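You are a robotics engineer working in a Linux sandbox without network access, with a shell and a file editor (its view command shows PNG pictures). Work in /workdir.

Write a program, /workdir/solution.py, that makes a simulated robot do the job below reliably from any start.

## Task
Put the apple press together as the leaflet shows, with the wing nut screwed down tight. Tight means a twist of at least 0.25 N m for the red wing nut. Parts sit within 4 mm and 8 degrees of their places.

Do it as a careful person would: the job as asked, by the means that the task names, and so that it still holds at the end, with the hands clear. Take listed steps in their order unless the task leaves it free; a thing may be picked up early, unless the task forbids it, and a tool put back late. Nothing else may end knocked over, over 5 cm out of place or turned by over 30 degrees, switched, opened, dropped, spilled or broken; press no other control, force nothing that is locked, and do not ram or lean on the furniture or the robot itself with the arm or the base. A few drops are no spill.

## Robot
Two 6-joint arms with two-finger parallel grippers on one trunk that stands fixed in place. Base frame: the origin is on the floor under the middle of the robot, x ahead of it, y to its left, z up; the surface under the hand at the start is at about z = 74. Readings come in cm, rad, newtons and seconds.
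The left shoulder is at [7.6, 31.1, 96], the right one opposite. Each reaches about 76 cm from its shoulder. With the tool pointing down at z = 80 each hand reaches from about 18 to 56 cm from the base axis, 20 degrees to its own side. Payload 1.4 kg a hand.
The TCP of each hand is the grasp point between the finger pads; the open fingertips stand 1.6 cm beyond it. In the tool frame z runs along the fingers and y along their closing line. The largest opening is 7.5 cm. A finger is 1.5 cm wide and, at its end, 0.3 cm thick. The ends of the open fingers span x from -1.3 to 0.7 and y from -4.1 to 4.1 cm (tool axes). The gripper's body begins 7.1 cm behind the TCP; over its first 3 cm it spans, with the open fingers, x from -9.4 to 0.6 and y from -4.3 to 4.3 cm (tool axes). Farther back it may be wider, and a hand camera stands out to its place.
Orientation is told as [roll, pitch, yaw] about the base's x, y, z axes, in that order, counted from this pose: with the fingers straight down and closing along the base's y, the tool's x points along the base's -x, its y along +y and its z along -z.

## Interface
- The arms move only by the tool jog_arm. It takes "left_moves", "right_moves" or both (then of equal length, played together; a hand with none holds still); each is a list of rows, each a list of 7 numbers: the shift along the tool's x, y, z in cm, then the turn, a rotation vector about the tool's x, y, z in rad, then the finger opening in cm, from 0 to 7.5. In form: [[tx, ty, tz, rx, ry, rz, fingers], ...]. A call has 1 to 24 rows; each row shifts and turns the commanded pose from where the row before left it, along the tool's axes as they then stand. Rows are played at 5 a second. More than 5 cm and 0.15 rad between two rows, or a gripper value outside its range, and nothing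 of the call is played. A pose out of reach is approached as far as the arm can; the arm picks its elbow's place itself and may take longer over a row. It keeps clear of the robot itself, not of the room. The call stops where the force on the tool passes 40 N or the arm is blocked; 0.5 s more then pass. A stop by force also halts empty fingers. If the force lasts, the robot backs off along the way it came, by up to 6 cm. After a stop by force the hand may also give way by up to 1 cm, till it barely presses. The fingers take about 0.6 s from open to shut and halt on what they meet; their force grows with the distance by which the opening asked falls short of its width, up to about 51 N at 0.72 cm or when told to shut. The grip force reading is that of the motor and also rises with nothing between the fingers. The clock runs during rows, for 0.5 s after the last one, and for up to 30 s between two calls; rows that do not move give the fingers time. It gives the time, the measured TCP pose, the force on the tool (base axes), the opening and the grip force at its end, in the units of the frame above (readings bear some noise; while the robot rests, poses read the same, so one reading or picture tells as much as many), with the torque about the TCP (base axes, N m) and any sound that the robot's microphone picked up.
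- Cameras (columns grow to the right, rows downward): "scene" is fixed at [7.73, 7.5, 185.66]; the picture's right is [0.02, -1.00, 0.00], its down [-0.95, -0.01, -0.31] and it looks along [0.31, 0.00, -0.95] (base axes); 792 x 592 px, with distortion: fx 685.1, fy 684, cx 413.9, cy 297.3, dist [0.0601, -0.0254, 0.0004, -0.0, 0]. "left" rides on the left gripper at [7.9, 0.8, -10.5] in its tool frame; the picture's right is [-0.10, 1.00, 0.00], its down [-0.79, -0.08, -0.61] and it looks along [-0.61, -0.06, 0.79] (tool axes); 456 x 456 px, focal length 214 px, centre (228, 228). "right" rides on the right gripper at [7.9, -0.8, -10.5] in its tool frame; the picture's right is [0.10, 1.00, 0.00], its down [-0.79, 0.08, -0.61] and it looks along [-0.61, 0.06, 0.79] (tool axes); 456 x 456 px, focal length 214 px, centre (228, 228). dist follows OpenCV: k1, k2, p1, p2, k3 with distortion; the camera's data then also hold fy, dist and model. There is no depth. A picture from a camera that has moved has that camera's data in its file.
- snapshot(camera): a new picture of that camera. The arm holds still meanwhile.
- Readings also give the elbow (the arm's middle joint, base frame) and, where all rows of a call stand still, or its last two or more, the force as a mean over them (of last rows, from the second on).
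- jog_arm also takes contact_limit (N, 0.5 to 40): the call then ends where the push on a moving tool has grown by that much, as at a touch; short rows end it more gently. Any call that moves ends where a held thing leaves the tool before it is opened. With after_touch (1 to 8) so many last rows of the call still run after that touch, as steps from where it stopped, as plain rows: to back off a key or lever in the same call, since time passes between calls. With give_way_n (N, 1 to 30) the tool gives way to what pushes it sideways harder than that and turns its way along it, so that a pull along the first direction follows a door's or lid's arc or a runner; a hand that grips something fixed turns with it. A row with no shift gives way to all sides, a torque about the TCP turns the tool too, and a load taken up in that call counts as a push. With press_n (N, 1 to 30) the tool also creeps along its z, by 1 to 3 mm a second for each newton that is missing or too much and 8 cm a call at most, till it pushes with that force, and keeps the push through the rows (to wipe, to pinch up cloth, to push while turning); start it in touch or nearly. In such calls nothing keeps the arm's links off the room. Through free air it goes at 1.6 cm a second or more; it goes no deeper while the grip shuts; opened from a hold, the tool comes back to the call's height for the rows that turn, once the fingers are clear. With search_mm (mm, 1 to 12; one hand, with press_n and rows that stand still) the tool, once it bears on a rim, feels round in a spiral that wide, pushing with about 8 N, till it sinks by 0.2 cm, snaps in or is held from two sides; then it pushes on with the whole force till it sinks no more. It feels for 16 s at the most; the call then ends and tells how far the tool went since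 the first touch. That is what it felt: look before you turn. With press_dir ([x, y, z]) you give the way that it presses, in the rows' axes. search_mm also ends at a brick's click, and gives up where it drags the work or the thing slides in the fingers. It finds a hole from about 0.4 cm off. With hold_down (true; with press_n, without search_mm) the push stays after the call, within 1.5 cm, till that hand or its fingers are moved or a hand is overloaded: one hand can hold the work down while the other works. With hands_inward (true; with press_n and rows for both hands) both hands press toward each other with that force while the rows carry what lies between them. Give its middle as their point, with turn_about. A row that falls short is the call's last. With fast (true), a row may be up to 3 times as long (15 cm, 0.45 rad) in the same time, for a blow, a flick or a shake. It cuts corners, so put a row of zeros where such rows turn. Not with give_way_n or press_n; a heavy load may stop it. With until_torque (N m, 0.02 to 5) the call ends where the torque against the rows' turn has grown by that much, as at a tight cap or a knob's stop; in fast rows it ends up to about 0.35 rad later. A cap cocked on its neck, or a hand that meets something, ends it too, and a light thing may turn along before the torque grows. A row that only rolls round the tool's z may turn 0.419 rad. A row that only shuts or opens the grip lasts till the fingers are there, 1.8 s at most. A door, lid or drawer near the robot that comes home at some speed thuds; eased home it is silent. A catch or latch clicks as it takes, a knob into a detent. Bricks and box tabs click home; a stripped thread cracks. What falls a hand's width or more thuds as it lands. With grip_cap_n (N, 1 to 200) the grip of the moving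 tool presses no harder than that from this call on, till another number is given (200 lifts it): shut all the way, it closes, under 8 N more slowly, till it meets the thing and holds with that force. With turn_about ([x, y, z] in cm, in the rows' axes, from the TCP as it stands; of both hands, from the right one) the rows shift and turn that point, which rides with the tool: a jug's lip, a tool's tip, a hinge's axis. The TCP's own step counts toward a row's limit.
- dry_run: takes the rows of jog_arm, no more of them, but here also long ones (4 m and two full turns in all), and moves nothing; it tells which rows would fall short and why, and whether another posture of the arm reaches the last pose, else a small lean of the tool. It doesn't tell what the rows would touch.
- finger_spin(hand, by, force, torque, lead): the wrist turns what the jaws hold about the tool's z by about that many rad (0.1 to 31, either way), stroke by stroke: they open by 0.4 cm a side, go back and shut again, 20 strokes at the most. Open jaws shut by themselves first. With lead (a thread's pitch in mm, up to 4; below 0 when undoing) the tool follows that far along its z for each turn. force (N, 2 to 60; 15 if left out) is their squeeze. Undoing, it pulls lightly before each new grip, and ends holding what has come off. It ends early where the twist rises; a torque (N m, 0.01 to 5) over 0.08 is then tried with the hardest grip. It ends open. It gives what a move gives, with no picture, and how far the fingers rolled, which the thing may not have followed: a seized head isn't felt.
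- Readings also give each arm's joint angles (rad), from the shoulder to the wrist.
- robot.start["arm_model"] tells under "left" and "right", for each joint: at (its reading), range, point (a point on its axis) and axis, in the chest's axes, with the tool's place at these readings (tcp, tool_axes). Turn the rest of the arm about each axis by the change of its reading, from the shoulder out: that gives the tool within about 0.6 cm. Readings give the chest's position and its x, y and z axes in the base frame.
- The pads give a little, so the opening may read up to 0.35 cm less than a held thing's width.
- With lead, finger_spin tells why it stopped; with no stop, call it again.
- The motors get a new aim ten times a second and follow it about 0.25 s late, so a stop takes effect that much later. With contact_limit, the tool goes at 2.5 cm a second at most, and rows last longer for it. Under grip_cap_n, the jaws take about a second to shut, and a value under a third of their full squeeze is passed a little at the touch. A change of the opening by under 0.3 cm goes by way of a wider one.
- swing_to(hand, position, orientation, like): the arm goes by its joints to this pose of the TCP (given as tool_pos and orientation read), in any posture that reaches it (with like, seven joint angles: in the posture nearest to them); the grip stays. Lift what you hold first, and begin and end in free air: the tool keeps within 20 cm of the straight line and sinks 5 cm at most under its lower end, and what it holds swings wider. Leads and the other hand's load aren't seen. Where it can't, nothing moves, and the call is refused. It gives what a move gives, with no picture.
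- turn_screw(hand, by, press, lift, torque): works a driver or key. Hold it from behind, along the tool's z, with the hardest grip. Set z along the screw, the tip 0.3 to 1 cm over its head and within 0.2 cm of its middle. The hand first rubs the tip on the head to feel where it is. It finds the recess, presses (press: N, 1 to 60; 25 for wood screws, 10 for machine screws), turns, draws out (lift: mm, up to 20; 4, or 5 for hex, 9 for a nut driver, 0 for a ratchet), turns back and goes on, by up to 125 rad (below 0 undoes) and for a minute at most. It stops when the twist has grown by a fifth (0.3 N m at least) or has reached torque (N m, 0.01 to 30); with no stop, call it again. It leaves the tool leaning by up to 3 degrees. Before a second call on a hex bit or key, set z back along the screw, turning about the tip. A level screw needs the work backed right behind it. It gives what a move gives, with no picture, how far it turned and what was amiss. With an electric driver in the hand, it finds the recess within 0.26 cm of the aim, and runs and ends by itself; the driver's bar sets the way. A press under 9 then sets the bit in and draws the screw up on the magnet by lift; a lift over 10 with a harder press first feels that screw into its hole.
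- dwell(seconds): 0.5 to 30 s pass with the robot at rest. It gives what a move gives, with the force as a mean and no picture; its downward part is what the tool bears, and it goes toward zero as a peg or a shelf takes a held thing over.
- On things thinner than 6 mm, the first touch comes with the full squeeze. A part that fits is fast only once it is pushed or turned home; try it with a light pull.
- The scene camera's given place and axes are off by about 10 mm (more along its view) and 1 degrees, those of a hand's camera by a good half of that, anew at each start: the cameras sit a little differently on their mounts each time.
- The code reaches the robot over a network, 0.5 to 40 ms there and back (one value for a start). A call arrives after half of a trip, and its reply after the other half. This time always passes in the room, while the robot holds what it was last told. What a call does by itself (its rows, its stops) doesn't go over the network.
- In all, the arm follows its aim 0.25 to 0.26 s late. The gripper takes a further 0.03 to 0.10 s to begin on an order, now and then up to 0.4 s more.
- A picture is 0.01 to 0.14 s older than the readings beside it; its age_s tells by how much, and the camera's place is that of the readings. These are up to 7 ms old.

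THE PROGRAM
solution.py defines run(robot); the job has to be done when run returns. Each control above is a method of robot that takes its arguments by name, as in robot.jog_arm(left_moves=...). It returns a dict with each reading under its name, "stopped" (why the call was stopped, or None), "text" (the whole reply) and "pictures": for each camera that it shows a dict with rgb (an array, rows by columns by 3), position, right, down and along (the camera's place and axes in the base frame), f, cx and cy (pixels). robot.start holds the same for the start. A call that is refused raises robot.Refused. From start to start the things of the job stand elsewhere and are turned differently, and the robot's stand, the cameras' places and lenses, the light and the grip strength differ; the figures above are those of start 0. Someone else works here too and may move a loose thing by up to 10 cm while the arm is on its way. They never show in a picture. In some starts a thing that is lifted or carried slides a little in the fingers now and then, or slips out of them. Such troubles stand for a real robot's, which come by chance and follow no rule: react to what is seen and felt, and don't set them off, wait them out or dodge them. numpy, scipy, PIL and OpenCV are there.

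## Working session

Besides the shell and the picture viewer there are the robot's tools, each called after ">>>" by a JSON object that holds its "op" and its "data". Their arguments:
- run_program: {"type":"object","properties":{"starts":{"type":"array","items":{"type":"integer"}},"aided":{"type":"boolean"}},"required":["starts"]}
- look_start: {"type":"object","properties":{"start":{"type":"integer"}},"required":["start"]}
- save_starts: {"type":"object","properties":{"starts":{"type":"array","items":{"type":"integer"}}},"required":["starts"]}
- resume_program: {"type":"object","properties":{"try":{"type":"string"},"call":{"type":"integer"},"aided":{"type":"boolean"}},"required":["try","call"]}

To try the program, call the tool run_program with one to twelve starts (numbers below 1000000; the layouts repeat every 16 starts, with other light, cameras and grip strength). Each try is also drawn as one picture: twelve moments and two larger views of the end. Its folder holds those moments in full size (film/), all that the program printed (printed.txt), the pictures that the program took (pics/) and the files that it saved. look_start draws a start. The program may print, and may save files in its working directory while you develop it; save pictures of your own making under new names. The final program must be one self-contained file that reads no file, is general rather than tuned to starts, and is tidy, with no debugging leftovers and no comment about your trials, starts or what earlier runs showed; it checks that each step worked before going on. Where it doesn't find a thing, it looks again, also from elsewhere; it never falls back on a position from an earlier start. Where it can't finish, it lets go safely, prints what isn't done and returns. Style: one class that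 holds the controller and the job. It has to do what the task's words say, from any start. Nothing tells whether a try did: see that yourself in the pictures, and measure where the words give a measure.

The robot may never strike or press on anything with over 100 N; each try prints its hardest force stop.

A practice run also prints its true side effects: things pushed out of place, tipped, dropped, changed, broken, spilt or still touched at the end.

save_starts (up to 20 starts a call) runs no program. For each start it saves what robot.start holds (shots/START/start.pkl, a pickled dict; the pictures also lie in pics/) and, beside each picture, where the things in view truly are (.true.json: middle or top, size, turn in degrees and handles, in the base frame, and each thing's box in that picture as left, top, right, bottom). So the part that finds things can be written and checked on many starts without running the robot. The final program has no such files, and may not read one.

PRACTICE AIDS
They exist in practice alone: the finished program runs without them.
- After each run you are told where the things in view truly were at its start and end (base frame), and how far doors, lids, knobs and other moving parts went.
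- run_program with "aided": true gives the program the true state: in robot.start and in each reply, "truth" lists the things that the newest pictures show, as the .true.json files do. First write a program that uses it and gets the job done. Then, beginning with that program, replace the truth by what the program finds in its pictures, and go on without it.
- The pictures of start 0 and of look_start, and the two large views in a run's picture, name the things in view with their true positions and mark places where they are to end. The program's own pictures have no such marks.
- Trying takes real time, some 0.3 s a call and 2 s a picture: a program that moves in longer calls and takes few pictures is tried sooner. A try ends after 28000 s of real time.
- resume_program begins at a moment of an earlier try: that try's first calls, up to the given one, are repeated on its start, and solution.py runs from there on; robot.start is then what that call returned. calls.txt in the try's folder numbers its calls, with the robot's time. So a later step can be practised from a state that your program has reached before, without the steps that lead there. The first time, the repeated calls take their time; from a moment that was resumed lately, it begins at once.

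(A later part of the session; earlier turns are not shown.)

```bash
cd /workdir && ls && cat build.sh && wc -l src/*.py dev.py
```

```text
__pycache__
an1.py
b1.pkl
b1.py
b2.py
b3.py
b4.py
bases.json
build.sh
c1.py
crop.py
dbg.py
dev.py
e1.py
e2.py
e3.py
ed.py
ev.sh
f1.py
head.py
kin.py
kin2.py
ld.py
lib0.py
mont.py
o1.txt
o2.txt
p1.py
p2.py
pics
plot.py
runs
shots
solution.py
src
src_v1
src_v2
src_v3
start0
t1.py
t10.py
t11.py
t12.py
t13.py
t14.py
t15.py
t2.py
t3.py
t4.py
t5.py
t6.py
t7.py
t8.py
t9.py
v
vis0.py
x1.py
x10.py
x11.py
x2.py
x3.py
x4.py
x5.py
x6.py
x7.py
x8.py
x9.py
#!/bin/bash
# build.sh [experiment]  -> solution.py
cd /workdir
if [ -z "$1" ]; then cat src/a_geo.py src/b_vis.py src/c_job.py src/d_job.py src/z_run.py > solution.py
else cat src/a_geo.py src/b_vis.py src/c_job.py src/d_job.py dev.py $1 > solution.py; fi
python3 -m py_compile solution.py
  342 src/a_geo.py
  431 src/b_vis.py
  468 src/c_job.py
  457 src/d_job.py
    9 src/z_run.py
  119 dev.py
 1826 total
```

```bash
cd /workdir && cat src/a_geo.py
```

```text
"""Builds the apple press: ten staves, hoop, plate, two spacers, collar and wing nut.

Lengths are in cm and angles in rad, in the robot's base frame. Poses are 4 x 4 matrices.
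"""
from collections import Counter
from itertools import product
from types import SimpleNamespace

import cv2
import numpy as np
from scipy.linalg import block_diag
from scipy.sparse.csgraph import dijkstra
from scipy.spatial.transform import Rotation

HANDS = ("left", "right")
SIDE = {"left": 1.0, "right": -1.0}
OTHER = {"left": "right", "right": "left"}
UP = np.array([0.0, 0.0, 1.0])
DEG = np.pi / 180

# The press. Heights hold for a table top at TABLE.
TABLE = 74.0
FLOOR, RING_TOP, RIM_TOP, SPINDLE_TOP = 78.0, 79.6, 79.4, 91.75
SOCKET_RADIUS, TRAY_RADIUS, SPINDLE_RADIUS = 5.8, 9.9, 0.6
STAVE = np.array([0.6, 1.4, 5.0])
RACK, RACK_FLOOR = np.array([10.5, 5.6, 1.4]), 75.0
NUT_START, NUT_SEAT, PITCH = 91.52, 90.5, 0.175

# The arm.
UPPER, FORE, FORE_BEND = 26.4, np.hypot(24.5, 6.0), np.arctan2(6.0, 24.5)
JOINT_LOW = np.array([-2.5, -1.536, 0.24, -1.536, -1.536, -2.059])
JOINT_HIGH = np.array([2.5, 2.059, 3.054, 1.536, 1.536, 2.059])
OPEN = 7.5


# ---------------------------------------------------------------- poses and kinematics

def turn(axis, angle):
    """Rotation matrix about one coordinate axis."""
    c, s = np.cos(angle), np.sin(angle)
    i, j = (axis + 1) % 3, (axis + 2) % 3
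    matrix = np.eye(3)
    matrix[i, i], matrix[i, j], matrix[j, i], matrix[j, j] = c, -s, s, c
    return matrix


def pose(position=(0, 0, 0), rotation=None):
    matrix = np.eye(4)
    matrix[:3, 3] = position
    if rotation is not None:
        matrix[:3, :3] = rotation
    return matrix


def upright(x, y, z, yaw=0.0):
    return pose((x, y, z), turn(2, yaw))


def inverse(frame):
    return pose(-frame[:3, :3].T @ frame[:3, 3], frame[:3, :3].T)


def carry(frame, points):
    return np.asarray(points, float) @ frame[:3, :3].T + frame[:3, 3]


def shifted(frame, shift):
    return pose(frame[:3, 3] + shift, frame[:3, :3])


def small(step):
    """Pose made of a shift and a rotation vector."""
    return pose(step[:3], cv2.Rodrigues(np.array(step[3:6], float))[0])


def steps(frame):
    """The shift and the rotation vector of a pose."""
    return np.r_[frame[:3, 3], Rotation.from_matrix(frame[:3, :3]).as_rotvec()]


def nudged(frame, step):
    """The frame shifted, and turned about its own origin, in the base's axes."""
    return pose(frame[:3, 3] + step[:3], small(step)[:3, :3] @ frame[:3, :3])


def nudge_between(frame, other):
    return steps(pose(other[:3, 3] - frame[:3, 3], other[:3, :3] @ frame[:3, :3].T))


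def yaw_of(frame):
    return np.arctan2(frame[1, 0], frame[0, 0])


def lean_of(frame):
    return np.arccos(np.clip(frame[2, 2], -1, 1))


def wrap(angle, period=2 * np.pi):
    return (angle + period / 2) % period - period / 2


def bearing(hand, point):
    """The direction of a point from the arm's shoulder."""
    return np.arctan2(point[1] - 30.0 * SIDE[hand], point[0] - 6.0)


def tool(position, heading, tilt):
    """Tool pose with a level closing line; the fingers tilt from straight down toward the heading."""
    return pose(position, turn(2, heading) @ turn(1, np.pi - tilt))


def chain(hand, q):
    """The tool's pose, and points along the arm, at joint angles q."""
    rotation = turn(2, q[0])
    shoulder = np.array([6.0, 30.0 * SIDE[hand], 96.0]) + 2.0 * rotation[:, 0]
    rotation = rotation @ turn(1, q[1])
    elbow = shoulder + UPPER * rotation[:, 2]
    rotation = rotation @ turn(1, q[2] - np.pi / 2)
    wrist = elbow + rotation @ [24.5, 0, 6.0]
    rotation = rotation @ turn(1, q[3])
    cross = wrist + 7.4 * rotation[:, 0]
    motor = cross + 6.0 * rotation[:, 2]
    rotation = rotation @ turn(2, q[4]) @ turn(0, q[5])
    frame = pose(cross + rotation @ [16.63, 0, -4.4], rotation @ turn(1, np.pi / 2))
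    return frame, np.array([shoulder, elbow, wrist, motor])


def forward(hand, q):
    return chain(hand, q)[0]


def joints(hand, frame):
    """Joint angles for a tool pose, and how many cm of reach are left."""
    x, y, z = frame[:3, :3].T
    cross = frame[:3, 3] - 16.63 * z - 4.4 * x - [6.0, 30.0 * SIDE[hand], 96.0]
    swing = np.arctan2(cross[1], cross[0])
    out = np.array([np.cos(swing), np.sin(swing), 0.0])
    yaw = np.arcsin(np.clip(out[0] * z[1] - out[1] * z[0], -1, 1))
    pitch = np.arctan2(-z[2], z @ out)
    axis = np.sin(pitch) * out + np.cos(pitch) * UP
    far, high = cross @ out - 2.0 - 7.4 * np.cos(pitch), cross[2] + 7.4 * np.sin(pitch)
    spare = UPPER + FORE - np.hypot(far, high)
    span = np.clip(np.hypot(far, high), 2.0, UPPER + FORE - 1e-6)
    lift = np.pi / 2 - np.arctan2(high, far) - np.arccos((UPPER**2 + span**2 - FORE**2) / (2 * UPPER * span))
    elbow = np.pi + FORE_BEND - np.arccos((UPPER**2 + FORE**2 - span**2) / (2 * UPPER * FORE))
    q = np.array([swing, lift, elbow, wrap(pitch - lift - elbow + np.pi / 2), yaw, np.arctan2(y @ axis, -x @ axis)])
    return q, spare


def ease(hand, frame):
    """Positive where a pose lies well inside the arm's range; 1 and more is comfortable."""
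    q, spare = joints(hand, frame)
    limits = min((q - JOINT_LOW).min(), (JOINT_HIGH - q).min(), 1.35 - abs(q[4]))
    return min((spare - 0.5) / 2.0, (limits - 0.07) / 0.15)


# ---------------------------------------------------------------- solids and clearance

def box(frame, half, tint=(0, 0, 0)):
    """A box. Its tint is a mix of red, green and blue that is higher on it than around it."""
    return SimpleNamespace(frame=frame, half=np.asarray(half, float), bore=None, tint=tint)


def prism(frame, profile, half_thickness, tint=(0, 0, 0)):
    """A convex profile in the frame's x and z, drawn out along y. For clearances it counts as its box."""
    profile = np.insert(np.array(profile, float), 1, 0, axis=1)
    middle = (profile.max(0) + profile.min(0)) / 2
    solid = box(frame @ pose(middle), profile.max(0) - middle + [0, half_thickness, 0], tint)
    solid.profile = profile - middle
    return solid


def faces(solid):
    """The corners of a box's or prism's profile and its planes: one from each corner on, and the two ends."""
    corners = getattr(solid, "profile", solid.half * [(1, 0, 1), (1, 0, -1), (-1, 0, -1), (-1, 0, 1)])
    normals = (np.roll(corners, -1, 0) - corners)[:, ::-1] * [-1, 0, 1]
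    normals = normals / np.linalg.norm(normals, axis=1, keepdims=True)
    ends = [(0, side, 0, -solid.half[1]) for side in (1, -1)]
    return corners, np.vstack([np.c_[normals, -(normals * corners).sum(1)], ends])


def tube(frame, radius, low, high, bore=0.0, tint=(0, 0, 0)):
    """A cylinder along the frame's z, with a bore."""
    return SimpleNamespace(frame=frame @ pose((0, 0, (low + high) / 2)),
                           half=np.array([radius, radius, (high - low) / 2]), bore=bore, tint=tint)


def rod(start, end, radius):
    along = (end - start) / np.linalg.norm(end - start)
    rotation = turn(2, np.arctan2(along[1], along[0])) @ turn(1, np.arccos(along[2]))
    return tube(pose(start, rotation), radius, -0.6 * radius, np.linalg.norm(end - start) + 0.6 * radius)


def put(frame, solids):
    return [SimpleNamespace(**{**vars(solid), "frame": frame @ solid.frame}) for solid in solids]


def distance(solid, points):
    """Signed distance of points from a solid."""
    local = (points - solid.frame[:3, 3]) @ solid.frame[:3, :3]
    if solid.bore is None:
        over = np.abs(local) - solid.half
    else:
        radius = np.hypot(local[:, 0], local[:, 1])
        side = np.maximum(radius - solid.half[0], solid.bore - radius if solid.bore else -np.inf)
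        over = np.stack([side, np.abs(local[:, 2]) - solid.half[2]], 1)
    return np.sqrt((np.maximum(over, 0) ** 2).sum(1)) + np.minimum(over.max(1), 0)


def skin(solid, spacing=0.9):
    """Balls (x, y, z, radius) on the surface of a solid."""
    ticks = [np.linspace(-h, h, int(np.ceil(2 * h / spacing)) + 1) for h in solid.half]
    if solid.bore is None:
        points = np.array(list(product(*ticks)))
        points = points[(np.abs(points) > solid.half - 1e-6).any(1)]
    else:
        points = np.array([(r * np.cos(a), r * np.sin(a), z) for r in {solid.half[0], solid.bore} - {0}
                           for a in np.linspace(0, 2 * np.pi, int(2 * np.pi * r / spacing) + 4) for z in ticks[2]])
    return np.c_[carry(solid.frame, points), np.zeros(len(points))]


def finger_section(z):
    """The back edge and the thickness of a finger at height z of the tool."""
    back = np.interp(z, [-6.3, -5.7, -5.0, -4.0, -2.2, 0.0, 1.6], [-9.5, -9.5, -7.0, -5.0, -3.2, -1.55, -0.45])
    return back, np.interp(z, [-5.0, -3.0, -1.2, 0.0, 1.6], [2.45, 1.6, 0.8, 0.6, 0.3])


def gripper_balls():
    """Balls on one shut finger and on the rest of the hand, in the tool frame."""
    finger = []
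    for z in np.linspace(1.6, -6.3, 13):
        back, thick = finger_section(z)
        finger += [(x, y, z, 0.0) for x in np.linspace(back, 0.7, int((0.7 - back) / 0.9) + 2) for y in (0, thick)]
    body = skin(box(pose((-4.4, 0, -7.8)), (5.05, 4.3, 1.5)), 1.1)
    rest = [(-4.3, 0, z, 3.1) for z in (-11, -13.5, -16, -18.5)] + [(x, 0, -12.5, 0.9) for x in range(-1, 8)]
    return np.array(finger), np.vstack([body, rest, [(8.7, 0, -12.2, 2.3), (7.9, 0, -10.8, 1.3)]])


FINGER_BALLS, BODY_BALLS = gripper_balls()


def hand_balls(opening):
    finger = FINGER_BALLS + [0, opening / 2, 0, 0]
    return np.vstack([finger, finger * [1, -1, 1, 1], BODY_BALLS])


def placed(frame, balls):
    return np.c_[carry(frame, balls[:, :3]), balls[:, 3]]


def gaps(balls, solids, enough=3.0):
    """The gap between the balls and each solid, told up to `enough`."""
    points, result = balls[:, :3], np.full(len(solids), float(enough))
    low, high = (points - balls[:, 3:]).min(0), (points + balls[:, 3:]).max(0)
    for k, solid in enumerate(solids):
        middle, extent = solid.frame[:3, 3], np.abs(solid.frame[:3, :3]) @ solid.half + enough
        if (middle - extent < high).all() and (middle + extent > low).all():
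            result[k] = min(enough, (distance(solid, points) - balls[:, 3]).min())
    return result


def gap(balls, solids, enough=3.0):
    return gaps(balls, solids, enough).min(initial=enough)


def arm_balls(hand, frame, balls):
    """Balls on the forearm and the wrist, and the given ones on the tool, for a pose of the tool."""
    _, elbow, wrist, motor = chain(hand, joints(hand, frame)[0])[1]
    links = np.vstack([np.linspace(elbow, wrist, 6), np.linspace(wrist, motor, 3)])
    return np.vstack([placed(frame, balls), np.c_[links, np.full(len(links), 4.0)]])


def arm_solids(hand, frame):
    points = chain(hand, joints(hand, frame)[0])[1]
    links = [rod(start, end, 4.5) for start, end in zip(points, points[1:])]
    return links + put(frame, [box(pose((-4.4, 0, -7.8)), (5.2, 5.5, 1.8)), box(pose((-1.5, 0, -2.3)), (2.5, 4.6, 4)),
                               tube(pose((-4.3, 0, 0)), 3.3, -21, -8), box(pose((4.5, 0, -12.2)), (6, 1.9, 1.9))])


def route(hand, start, goal, balls, solids, lowly, random):
    """The corners of a way of the tool that keeps clear of the solids, or None. `lowly` is the cost of going high."""
    def room(frame):
        return gap(arm_balls(hand, frame, balls), solids, 5.0)

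    def spare(frame):
        if ease(hand, frame) < least:
            return -1.0
        needed = [own + 0.25 * max(0, np.linalg.norm(frame[:3, 3] - end) - 1) for end, own in ends]
        return room(frame) - min(2.5, *needed)

    def clear(first, second):
        change = nudge_between(first, second)
        length, part = np.linalg.norm(change[:3]) + 20 * np.linalg.norm(change[3:]) + 1e-6, 0.0
        while part < 1:
            left = spare(nudged(first, part * change))
            if left < 0:
                return False
            part += max(left, 0.7) / length
        return True

    ends = [(frame[:3, 3], room(frame) - 0.15) for frame in (start, goal)]
    least = min(0, ease(hand, start), ease(hand, goal)) - 0.1
    low, postures = min(start[2, 3], goal[2, 3]), [joints(hand, frame)[0] for frame in (start, goal)]
    line = [nudged(start, part * nudge_between(start, goal)) for part in np.linspace(0, 1, 6)]
    fresh = [shifted(frame, (low + height - frame[2, 3]) * UP) for frame in line for height in (2.5, 6, 10, 14, 18, 23)]
    fresh += [shifted(frame, height * UP) for frame in (start, goal) for height in (1.5, 4)]
    fresh += [forward(hand, q) for q in np.linspace(*postures, 5)[1:-1]]
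    corners, verdicts = [start, goal], {}
    for width in (0.2, 0.4, 0.7, 1.0):
        corners += [frame for frame in fresh if spare(frame) > 0]
        points = np.array(corners)[:, :3, 3]
        turns = Rotation.from_matrix(np.array(corners)[:, :3, :3]).as_quat()
        lengths = np.linalg.norm(points[:, None] - points, axis=2) + 30 * np.arccos(np.minimum(np.abs(turns @ turns.T), 1))
        lengths = 1 + lengths * (1 + lowly * np.maximum((points[:, 2:] + points[:, 2]) / 2 - low, 0))
        for _ in range(200):
            for (a, b), verdict in verdicts.items():
                lengths[a, b] = lengths[b, a] = lengths[a, b] if verdict else np.inf
            before, way = dijkstra(lengths, indices=1, return_predecessors=True)[1], [0]
            if before[0] < 0:
                break
            while way[-1] != 1:
                way.append(before[way[-1]])
            for leg in zip(way, way[1:]):
                if leg not in verdicts:
                    verdicts[leg] = clear(*(corners[k] for k in leg))
                if not verdicts[leg]:
                    break
            else:
                return [corners[k] for k in way]
        drawn = postures[0] + random.uniform(-0.1, 1.1, (50, 1)) * (postures[1] - postures[0])
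        fresh = [forward(hand, q) for q in drawn + width * random.standard_normal((50, 6))]
    return None


def paced(corners):
    """Poses along a way, one to a row, closer together near its ends."""
    legs = [nudge_between(first, second) for first, second in zip(corners, corners[1:])]
    marks = np.cumsum([0] + [max(np.linalg.norm(leg[:3]) / 2.6, np.linalg.norm(leg[3:]) / 0.085, 1e-3) for leg in legs])
    rows = np.arange(1, int(marks[-1]) + 6)
    strides = np.minimum(np.minimum(rows, rows[::-1]), 4)
    parts = np.interp(marks[-1] * strides.cumsum() / strides.sum(), marks, np.arange(len(marks))) * (1 - 1e-9)
    return [nudged(corners[int(part)], part % 1 * legs[int(part)]) for part in parts]
```

```bash
cd /workdir && cat src/b_vis.py
```

```text
# ---------------------------------------------------------------- pictures

EDGE_BIAS = 0.25  # pixels by which all edges of a thing may show too far in or out


def view_of(picture):
    left, _, right = np.linalg.svd(np.array([picture["right"], picture["down"], picture["along"]]).T)
    given = pose(picture["position"], left @ right)
    return SimpleNamespace(given=given, frame=given, rgb=np.asarray(picture["rgb"], np.float32)[..., :3],
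                           focal=np.array([picture["f"], picture.get("fy", picture["f"])]),
                           centre=np.array([picture["cx"], picture["cy"]]) - 0.5, dist=picture.get("dist"))


def project(view, points):
    local = (points - view.frame[:3, 3]) @ view.frame[:3, :3]
    flat = np.clip(local[..., :2] / np.maximum(local[..., 2:], 1e-3), -3, 3)
    if view.dist is not None:
        k1, k2, p1, p2, k3 = view.dist
        x, y = flat[..., 0], flat[..., 1]
        r = np.minimum(x * x + y * y, 1.5)
        scale = 1 + r * (k1 + r * (k2 + r * k3))
        flat = np.stack([x * scale + 2 * p1 * x * y + p2 * (r + 2 * x * x),
                         y * scale + p1 * (r + 2 * y * y) + 2 * p2 * x * y], -1)
    return view.centre + view.focal * flat


def in_picture(view, pixels, border=4):
    return ((pixels > border) & (pixels < np.array(view.rgb.shape[1::-1]) - 1 - border)).all(-1)


def sample(image, pixels):
    pixels = pixels.astype(np.float32)
    return cv2.remap(image, pixels[..., 0], pixels[..., 1], cv2.INTER_CUBIC, borderMode=cv2.BORDER_REPLICATE)


def hides(solid, eye, points, margin=0.1):
    """Which points the solid hides from the eye."""
    start = carry(inverse(solid.frame), eye)
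    ray = (points - eye) @ solid.frame[:3, :3]
    near, far = np.zeros(len(ray)), 1 - 0.1 / np.linalg.norm(ray, axis=1)
    if solid.bore is None:
        planes = solid.planes if hasattr(solid, "planes") else faces(solid)[1]
    else:
        planes = np.array([[0, 0, 1, -solid.half[2]], [0, 0, -1, -solid.half[2]]])
        a, b = (ray[:, :2] ** 2).sum(1) + 1e-9, ray[:, :2] @ start[:2]
        square = b * b - a * (start[:2] @ start[:2] - (solid.half[0] + margin) ** 2)
        root = np.sqrt(np.maximum(square, 0))
        near, far = np.maximum(near, (-b - root) / a), np.minimum(far, (root - b) / a)
    rate = ray @ planes[:, :3].T
    crossing = (margin - planes[:, :3] @ start - planes[:, 3]) / np.where(np.abs(rate) < 1e-9, 1e-9, rate)
    near = np.maximum(near, np.where(rate <= -1e-9, crossing, -np.inf).max(1))
    far = np.minimum(far, np.where(rate > -1e-9, crossing, np.inf).min(1))
    hit = near < far
    if solid.bore:
        ends = [np.linalg.norm(start[:2] + t[:, None] * ray[:, :2], axis=1) for t in (near, far)]
        hit &= np.maximum(*ends) > solid.bore - margin
    return hit


def hidden(solids, eye, points, margin=0.1):
    covered = np.zeros(len(points), bool)
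    for solid in solids:
        covered |= hides(solid, eye, points, margin)
    return covered


def hand_screens(frame, opening):
    """The parts of a hand that stand in its own camera's way."""
    screens = [box(frame @ pose((-4.3, 0, -7.9)), (5.3, 4.4 + opening / 4, 1.9)),
               tube(frame @ pose((-4.3, 0, 0)), 3.2, -20, -8)]
    for side in (1, -1):
        finger = box(frame @ pose((0, side * opening / 2, 0)), (0, 0, 0))
        finger.planes = np.array([[1, 0, 0.06, -1.0], [0, -side, 0, 0], [0, 0, 1, -1.6], [0, 0, -1, -7],
                                  [-0.81, 0, 0.586, -1.32], [0, 0.95 * side, 0.3, -0.85]])
        screens.append(finger)
    return screens


# An edge sample is a row of: point, tangent, way into the thing, tint (all zero: any change of colour).

def line_edges(start, end, inward, tint, spacing):
    start, end = np.asarray(start, float), np.asarray(end, float)
    length = np.linalg.norm(end - start)
    count = max(3, int(length / spacing))
    along = np.linspace(0.22, length - 0.22, count)[:, None] / length
    return np.c_[start + along * (end - start), np.tile(np.r_[(end - start) / length, inward, tint], (count, 1))]


def circle_edges(radius, z, inward, tint, spacing):
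    angle = np.linspace(0, 2 * np.pi, max(20, int(2 * np.pi * radius / spacing)), endpoint=False)
    out = np.c_[np.cos(angle), np.sin(angle), 0 * angle]
    return np.c_[radius * out + z * UP, np.cross(UP, out), inward * -out, np.tile(tint, (len(out), 1))]


def box_edges(solid, eye, spacing):
    corners, planes = faces(solid)
    sides, across, lines, found = planes[:-2, :3], solid.half * [0, 1, 0], [], []
    for k, corner in enumerate(corners):
        lines.append((corner - across, corner + across, sides[k - 1], sides[k]))
        lines += [(corner + way * across, corners[k + 1 - len(corners)] + way * across, sides[k], np.array([0, way, 0]))
                  for way in (1, -1)]
    for start, end, first, second in lines:
        sight = (eye - (start + end) / 2) / np.linalg.norm(eye - (start + end) / 2)
        least, most = sorted([sight @ first, sight @ second])
        if np.linalg.norm(end - start) > 0.55 and most > 0 and (least <= 0 or least > 0.12 and first @ second < 0.3):
            inward, tint = (-(first + second), solid.tint) if least <= 0 else (first - second, (0, 0, 0))
            found.append(line_edges(start, end, inward, tint, spacing))
    return found


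def tube_edges(solid, eye, spacing):
    radius, high = solid.half[0], solid.half[2]
    found = []
    for end in (1, -1):
        rim = circle_edges(radius, end * high, 1, solid.tint, spacing)
        wall_seen = ((rim[:, :3] - eye) * rim[:, 6:9]).sum(1) > 0
        face_seen = end * eye[2] > high
        rim[:, 8] = -end
        if face_seen:
            rim[wall_seen, 8], rim[wall_seen, 9:] = end, 0
            if solid.bore:
                found.append(circle_edges(solid.bore, end * high, -1, (0, 0, 0), spacing))
        found.append(rim[wall_seen | face_seen])
    away = np.hypot(eye[0], eye[1])
    if away > radius and high > 0.3:
        for side in (1, -1):
            out = turn(2, np.arctan2(eye[1], eye[0]) + side * np.arccos(radius / away))[:, 0]
            found.append(line_edges(radius * out - high * UP, radius * out + high * UP, -out, solid.tint, spacing))
    return found


def moved_edges(frame, edges):
    rotation = frame[:3, :3].T
    return np.c_[carry(frame, edges[:, :3]), edges[:, 3:6] @ rotation, edges[:, 6:9] @ rotation, edges[:, 9:]]


def outline(solids, eye, spacing=0.45):
    """Samples of the edges that solids show to the eye."""
    found = []
    for solid in solids:
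        maker = box_edges if solid.bore is None else tube_edges
        parts = maker(solid, carry(inverse(solid.frame), eye), spacing)
        edges = moved_edges(solid.frame, np.vstack(parts + [np.zeros((0, 12))]))
        found.append(edges[~hidden([other for other in solids if other is not solid], eye, edges[:, :3], 0.04)])
    return np.vstack(found)


def traced(view, frame, shape, screens):
    """The visible edges of a shape: pixels, inward normals, tints and how the pixels follow a nudge."""
    eye = view.frame[:3, 3]
    edges = moved_edges(frame, shape(carry(inverse(frame), eye)))
    edges = edges[in_picture(view, project(view, edges[:, :3])) & ~hidden(screens, eye, edges[:, :3], 0.15)]
    points = edges[:, :3]
    pixels = project(view, points)
    slope = np.stack([project(view, points + 0.01 * axis) - pixels for axis in np.eye(3)], -1) / 0.01
    tangent, inward = (np.einsum("nij,nj->ni", slope, edges[:, k:k + 3]) for k in (3, 6))
    normal = tangent[:, ::-1] * [-1, 1] / (np.linalg.norm(tangent, axis=1, keepdims=True) + 1e-9)
    normal *= np.where((normal * inward).sum(1) < 0, -1, 1)[:, None]
    follow = np.concatenate([slope, np.cross((points - frame[:3, 3])[:, None], slope)], -1)
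    return pixels, normal, edges[:, 9:], follow


def edge_offsets(view, pixels, normal, tint, reach):
    """How far along its normal the picture's edge lies from each sample, and how strong it is."""
    ticks = np.arange(-reach - 0.75, reach + 0.76, 0.25)
    line = pixels[:, None] + ticks[:, None] * normal[:, None]
    across = normal[:, None, ::-1] * [-1, 1]
    profile = sum(sample(view.rgb, line + k * across) for k in (-1, 0, 1)) / 3
    change = profile[:, 4:] - profile[:, :-4]
    size = np.linalg.norm(change, axis=2) / np.sqrt(3)
    signed = (change * tint[:, None]).sum(2)
    strength = np.where(tint.any(1)[:, None], np.clip(2 * signed, 0, size), size)
    strength = strength * 100 / (profile.mean((1, 2))[:, None] + 50)
    before, here, after = strength[:, :-2], strength[:, 1:-1], strength[:, 2:]
    ticks = ticks[3:-3]
    merit = np.where((here > before) & (here >= after), np.sqrt(here) * np.exp(-0.7 * (ticks / reach) ** 2), 0)
    pick = np.arange(len(pixels)), merit.argmax(1)
    bend = np.minimum(before[pick] - 2 * here[pick] + after[pick], -1e-6)
    offset = ticks[pick[1]] + 0.125 * np.clip((before[pick] - after[pick]) / bend, -1, 1)
    return offset, np.where(merit[pick] > 0, here[pick], 0)


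def rough_nudges(view, pixels, normal, tint, follow, doubt, random):
    """The nudges within the doubt that lay the samples best on the picture's edges."""
    soft = cv2.GaussianBlur(view.rgb, (0, 0), 1.1)
    scale = 100 / 8 / (cv2.blur(soft.mean(2), (9, 9))[..., None] + 50)
    slopes = np.concatenate([cv2.Sobel(soft, -1, 1, 0) * scale, cv2.Sobel(soft, -1, 0, 1) * scale], 2)
    slopes = (slopes / (np.linalg.norm(slopes, axis=2, keepdims=True) + 4.0)).reshape(-1, 6)
    some = random.permutation(len(pixels))[:160]
    pixels, normal, tint, follow = pixels[some], normal[some].astype(np.float32), tint[some], follow[some]
    signed, tint = tint.any(1), (tint / (np.linalg.norm(tint, axis=1, keepdims=True) + 1e-9)).astype(np.float32)
    root, (rows, columns) = np.linalg.cholesky(doubt), view.rgb.shape[:2]
    motion = (follow @ root).reshape(-1, 6)

    def merit(draws):
        at = np.rint(pixels + (draws @ motion.T).reshape(len(draws), -1, 2)).astype(np.int32)
        found = slopes[np.clip(at[..., 1], 0, rows - 1) * columns + np.clip(at[..., 0], 0, columns - 1)]
        across = found[..., :3] * normal[:, :1] + found[..., 3:] * normal[:, 1:]
        size = np.sqrt((across**2).sum(2))
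        size -= 0.7 * np.sqrt(np.maximum((found**2).sum(2) - size**2, 0))
        agreement = np.where(signed, np.minimum(3 * (across * tint).sum(2), size), size)
        return np.maximum(agreement, -0.1).mean(1) - 0.003 * (draws**2).sum(1)

    spread, axes = np.linalg.eigh(motion.T @ motion / len(pixels))
    spread = np.sqrt(np.maximum(spread, 1e-9))
    count = int(np.clip(12 * np.maximum(spread / 1.2, 1).prod(), 200, 9000))
    draws = np.vstack([np.zeros(6), 1.25 * random.standard_normal((count, 6))])
    merits = np.concatenate([merit(draws[k:k + 1000]) for k in range(0, len(draws), 1000)])
    for keep, width in ((40, 2.0), (24, 1.4), (16, 1.0), (10, 0.7), (6, 0.5)):
        best = np.argsort(-merits)[:keep]
        draws, merits = draws[best], merits[best]
        trials = draws[:, None] + (random.standard_normal((keep, 40, 6)) * np.minimum(0.5, width / spread)) @ axes.T
        trials[:, 0] = draws
        results = merit(trials.reshape(-1, 6)).reshape(keep, -1)
        draws, merits = trials[np.arange(keep), results.argmax(1)], results.max(1)
    return draws[np.argsort(-merits)[:2]] @ root.T


def fit(view, frame, shape, doubt, screens=()):
    """Finds a shape near a pose whose nudge has the covariance `doubt`.

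    Gives the pose, what doubt is left, and the share of the visible samples that lie on an edge.
    """
    best = SimpleNamespace(frame=frame, doubt=doubt, share=0.0, count=0, merit=-np.inf)
    trace = traced(view, frame, shape, screens)
    if len(trace[0]) < 12:
        return best
    firmness = np.linalg.inv(doubt)
    for step in [*rough_nudges(view, *trace, doubt, np.random.default_rng(0)), np.zeros(6)]:
        for reach in (3.0, 2.0, 1.5, 1.25, 1.25):
            pixels, normal, tint, follow = traced(view, nudged(frame, step), shape, screens)
            if len(pixels) < 12:
                break
            offset, strength = edge_offsets(view, pixels, normal, tint, reach)
            slope, change = np.c_[np.einsum("ni,nij->nj", normal, follow), np.ones(len(pixels))], np.zeros(7)
            for _ in range(4):
                miss = offset - slope @ change
                weight = 3.0 * strength**2 / (strength**2 + 36) / (1 + (3.0 * miss / reach) ** 2) ** 2
                left = np.linalg.inv(block_diag(firmness, EDGE_BIAS**-2) + slope.T @ (weight[:, None] * slope))
                change = left @ (slope.T @ (weight * offset) - np.r_[firmness @ step, 0])
            step = step + change[:6]
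        else:
            good = strength**2 / (strength**2 + 9) * np.exp(-((offset - slope @ change) / 0.7) ** 2)
            merit = good.sum() / (len(good) + 20) - 0.003 * (step @ firmness @ step + (change[6] / EDGE_BIAS) ** 2)
            if merit > best.merit:
                best = SimpleNamespace(frame=nudged(frame, step), doubt=left[:6, :6], share=good.mean(), count=len(good),
                                       merit=merit)
    return best


def spread(shift, lean, axes=np.eye(3), pivot=(0, 0, 0)):
    """Covariance of a nudge, from the deviations of its shift and of its turn about a pivot, along given axes."""
    both = np.kron(np.eye(2), axes)
    both[:3, 3:] = np.cross(pivot, axes.T).T
    return both @ np.diag(np.r_[np.broadcast_to(shift, 3), np.broadcast_to(lean, 3)] ** 2) @ both.T


# ---------------------------------------------------------------- the parts

HERE = np.eye(4)
HALF_TURNS = [upright(0, 0, 0, yaw) for yaw in (0, np.pi)]
ALL_TURNS = [upright(0, 0, 0, yaw * DEG) for yaw in range(0, 360, 5)]
REDDISH, WARM, GREENISH, BRIGHT = (1, 0, 0), (1, 0, -1), (-1, 1, 0), (0.33, 0.33, 0.33)
SOCKETS = [upright(0, 0, 0, np.pi / 2 + k * np.pi / 5) @ pose((SOCKET_RADIUS, 0, FLOOR + STAVE[2] - RING_TOP))
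           for k in range(10)]
RACK_PLACES = [pose((4.2 * column, 3.0 * row, RACK_FLOOR + STAVE[2] - TABLE))
               for row in (-1, 1) for column in range(-2, 3)]
SPINDLE = tube(HERE, SPINDLE_RADIUS, FLOOR - RING_TOP, SPINDLE_TOP - RING_TOP)
BASE_SOLIDS = [tube(HERE, TRAY_RADIUS, TABLE - RING_TOP, 0), box(pose((-11, 0, -1.3)), (1.5, 1.8, 1.1)), SPINDLE]
RACK_SOLID = box(pose((0, 0, RACK[2])), RACK, (0, 1, -1))
LEAFLET = box(pose(rotation=turn(1, 0.46)) @ pose((0, 0, 14.85)), (0.05, 21.0, 14.85), BRIGHT)
WING = [(1.15, 1.87), (1.96, 3.0), (2.68, 3.0), (3.0, 2.75), (3.0, 1.65), (2.06, 0.53), (1.15, 0.42)]
FIXTURES = ("base", "leaflet", "rack")
SOLIDS = {
    "base": BASE_SOLIDS,
    "leaflet": [LEAFLET],
    "rack": [RACK_SOLID],
    "stave": [box(HERE, STAVE - 0.02)],
    "hoop": [tube(HERE, 7.1, 0, 1.9, 4.75)],
    "plate": [tube(HERE, 4.5, 0, 1.8, 0.65, WARM), tube(HERE, 2.0, 1.8, 4.3, 0.65)],
    "spacer": [tube(HERE, 2.6, 0, 3.5, 0.65, WARM)],
    "collar": [tube(HERE, 1.8, 0, 1.2, 0.65, (0, 1, -1))],
    "nut": [tube(HERE, 1.25, 0, 1.85, 0.6, (1, -1, 0)), *(prism(turned, WING, 0.35, (1, -1, 0)) for turned in HALF_TURNS)],
}
SKINS = {kind: np.vstack([skin(solid) for solid in solids]) for kind, solids in SOLIDS.items() if kind not in FIXTURES}
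# What turns a part into itself: about its axis, and end for end.
TURNS = {kind: HALF_TURNS if kind in ("stave", "nut") else ALL_TURNS for kind in SKINS}
FLIPS = {kind: pose(2 * SOLIDS[kind][0].frame[:3, 3], turn(0, np.pi)) for kind in ("stave", "spacer", "collar")}


def place(kind, frame, mouth, play=0.4):
    """Where a part goes, in the base's frame, the height over it at which it enters, and how far off it may sit."""
    return SimpleNamespace(kind=kind, frame=frame, mouth=mouth, play=play)


PLACES = [place("stave", socket, RING_TOP - FLOOR, 0.5) for socket in SOCKETS]
PLACES += [place("hoop", pose((0, 0, 86.35 - RING_TOP)), 1.65)]
PLACES += [place(kind, pose((0, 0, seat - RING_TOP)), SPINDLE_TOP - seat)
           for kind, seat in (("plate", FLOOR), ("spacer", 82.3), ("spacer", 85.8), ("collar", 89.3), ("nut", NUT_START))]


def flat_base_edges():
    """The edges on top of the socket ring and of the tray's rim."""
    wide, side = np.tan(np.pi / 10), []
    for radius, half, way in ((6.8, 6.8 * wide, -1), (4.82, 4.82 * wide, 1), (6.445, 1.44, 1), (5.165, 1.44, -1)):
        side.append(line_edges((radius, -half, 0), (radius, half, 0), (way, 0, 0), REDDISH, 0.55))
    side += [line_edges((5.25, 1.44 * way, 0), (6.35, 1.44 * way, 0), (0, way, 0), REDDISH, 0.5) for way in (1, -1)]
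    ring = [moved_edges(upright(0, 0, 0, yaw_of(socket)), np.vstack(side)) for socket in SOCKETS]
    return np.vstack(ring + [circle_edges(9.5, RIM_TOP - RING_TOP, -1, (0, 1, 0), 0.7)])


FLAT_BASE_EDGES = flat_base_edges()


def base_shape(eye):
    rim = circle_edges(TRAY_RADIUS, RIM_TOP - RING_TOP, 1, GREENISH, 0.5)
    edges = np.vstack([FLAT_BASE_EDGES, rim[((rim[:, :3] - eye) * rim[:, 6:9]).sum(1) < 0]])
    edges = edges[(edges[:, 0] > -9) | (np.abs(edges[:, 1]) > 2.2)]
    return np.vstack([edges[~hides(SPINDLE, eye, edges[:, :3], 0.15)], outline([SPINDLE], eye)])


def shape_of(solids, spacing=0.45):
    return lambda eye: outline(solids, eye, spacing)


# ---------------------------------------------------------------- finding things by colour

CELL = 0.3
GRID = np.dstack(np.meshgrid(np.arange(18, 90, CELL), np.arange(-54, 54, CELL), indexing="ij"))
PATCH = np.dstack(np.meshgrid(*[np.arange(-85, 86) * CELL] * 2, [0.0], indexing="ij")).reshape(-1, 3)
# The height at which a thing shows, the range of its colour and its footprint.
LOOKS = {
    "base": (79.0, (-9, -9, -9), (-0.4, 9, 9), tube(HERE, TRAY_RADIUS, -1, 1, 6.8)),
    "leaflet": (74.0, (-0.3, -0.2, 0.4), (0.1, 0.6, 9), box(pose((2.5, 0, 0)), (2.5, 21, 1))),
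    "rack": (76.8, (0.06, -9, -9), (0.34, -0.22, 9), box(HERE, RACK)),
    "stave": (75.0, (0.04, -0.75, -0.3), (0.24, -0.14, 9), box(HERE, (4.5, 1.2, 1))),
    "hoop": (75.6, (-0.22, -0.08, -0.4), (-0.05, 0.22, 0.45), tube(HERE, 7.1, -1, 1, 4.75)),
    "plate": (75.2, (0.22, -9, -9), (0.6, -0.3, 9), tube(HERE, 4.5, -1, 1, 2.0)),
    "spacer": (76.0, (0.22, -9, -9), (0.6, -0.3, 9), tube(HERE, 2.6, -1, 1)),
    "collar": (74.8, (-0.05, -9, -9), (0.24, -0.35, 9), tube(HERE, 1.8, -1, 1)),
    "nut": (75.5, (0.8, -9, -9), (9, 9, 9), box(HERE, (2.6, 0.8, 1))),
}


def colour_map(view, kind, screens, grounds=()):
    """Over a level grid: 1 where the picture has a thing's colour, -1 where it hasn't and 0 where it is screened.

    Colours are logs of red/green, blue/green and green, counted from the table's. The thing may lie on the grounds.
    """
    height, low, high, _ = LOOKS[kind]
    eye, points = view.frame[:3, 3], np.dstack([GRID, np.full(GRID.shape[:2], height)])
    pixels = project(view, points)
    seen = in_picture(view, pixels) & ((points - eye) @ view.frame[:3, 2] > 1)
    logs = np.log(sample(view.rgb, pixels).clip(0) + 6)
    colours = logs[..., [0, 2, 1]] - logs[..., [1, 1, 1]] * [1, 1, 0]
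    seen[seen] = ~hidden(screens, eye, points[seen], 0.3)
    bare = seen & (np.abs(colours[..., 0]) < 0.4) & (logs[..., 1] > 3.5) & (np.abs(GRID - [48, 0]) < [22, 44]).all(2)
    bare[bare] = ~hidden(grounds, eye, points[bare], 0.3)
    colours -= np.median(colours[bare], 0) if bare.any() else np.nan
    return (seen * np.where(((colours > low) & (colours < high)).all(2), 1, -1)).astype(np.float32)


def candidates(colours, kind, most=3):
    """Level poses at which a colour map has a patch of the thing's size."""
    height, _, _, footprint = LOOKS[kind]
    seen, match = np.abs(colours), np.maximum(colours, 0)
    widest = 0.6 if kind == "leaflet" else np.pi / 2
    yaws = np.arange(-widest, widest, 0.12) if footprint.bore is None else [0.0]
    scores = []
    for yaw in yaws:
        away = distance(footprint, PATCH @ turn(2, yaw)).reshape(171, 171)
        inside, around = (away < 0) / (away < 0).sum(), (np.abs(away - 1.5) < 1) / (np.abs(away - 1.5) < 1).sum()
        covered, visible, spilt = (cv2.filter2D(image, -1, weights, borderType=cv2.BORDER_CONSTANT)
                                   for image, weights in ((match, inside), (seen, inside), (match, around)))
        scores.append(covered / (0.75 * visible + 0.25) - 0.6 * spilt)
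    score, turned, found = np.max(scores, 0), np.argmax(scores, 0), []
    while len(found) < most and score.max() > 0.25:
        at = np.unravel_index(score.argmax(), score.shape)
        found.append(upright(*GRID[at], height, yaws[turned[at]]))
        score[np.linalg.norm(GRID - GRID[at], axis=2) < footprint.half[:2].max() + 1] = 0
    return found


def on_table(view, frame, height):
    """The level pose at a height that shows where the frame does."""
    eye = view.frame[:3, 3]
    ray = frame[:3, 3] - eye
    return upright(*(eye + ray * (height - eye[2]) / ray[2]), yaw_of(frame))


def attitudes(kind):
    """Rotations, about 20 degrees apart, in which a part may come to rest; the first is upright."""
    steepest = 2 if kind == "hoop" else 4 if kind in FLIPS else 8
    spins = np.arange(6) * np.pi / 6 if TURNS[kind] is HALF_TURNS else [0.0]
    return [turn(2, yaw) @ turn(1, lean) @ turn(2, spin) for lean in np.arange(steepest + 1) * np.pi / 8
            for yaw in np.linspace(0, 2 * np.pi, int(17.5 * np.sin(lean)) + 1, endpoint=False) for spin in spins]


def rested(balls, eye, point, solids):
    """Where the balls' origin lies on the line of sight to a point when they rest on the first solid in that line."""
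    ray, spot = (point - eye) / np.linalg.norm(point - eye), eye
    for _ in range(60):
        free = gap(np.r_[spot, 0][None], solids, 20.0)
        if free < 0.1:
            break
        spot = spot + free * ray
    for _ in range(60):
        free = gap(balls + np.r_[spot, 0], solids)
        if free > -0.1:
            break
        spot = spot - max(-free, 0.2) * ray
    return spot


def guesses(view, colours, kind, point, solids, most=10):
    """Poses on the solids, near the line of sight to a point, in which a part best covers its colour; one is upright."""
    eye, middle = view.frame[:3, 3], SKINS[kind][:, :3].mean(0)
    cells = point + PATCH.reshape(171, 171, 3)[45:-45, 45:-45]
    around = sample(colours, (cells[..., 1::-1] - GRID[0, 0, ::-1]) / CELL)
    found = []
    for attitude in attitudes(kind):
        frame = pose(-attitude @ middle, attitude)
        spot = rested(placed(frame, SKINS[kind][::2]), eye, point, solids)
        shadow = hidden(put(shifted(frame, spot), SOLIDS[kind]), eye, cells.reshape(-1, 3), 0.0).reshape(81, 81)
        score = cv2.filter2D(around, -1, shadow.astype(np.float32), borderType=cv2.BORDER_CONSTANT)[30:-30, 30:-30]
        best = cells[30:-30, 30:-30][np.unravel_index(score.argmax(), score.shape)]
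        found.append((score.max() - 0.015 * shadow.sum() * (spot[2] - TABLE), frame, best))
    chosen = found[:1] + sorted(found[1:], key=lambda guess: -guess[0])[:most]
    return [shifted(frame, rested(placed(frame, SKINS[kind]), eye, best, solids)) for _, frame, best in chosen]
```

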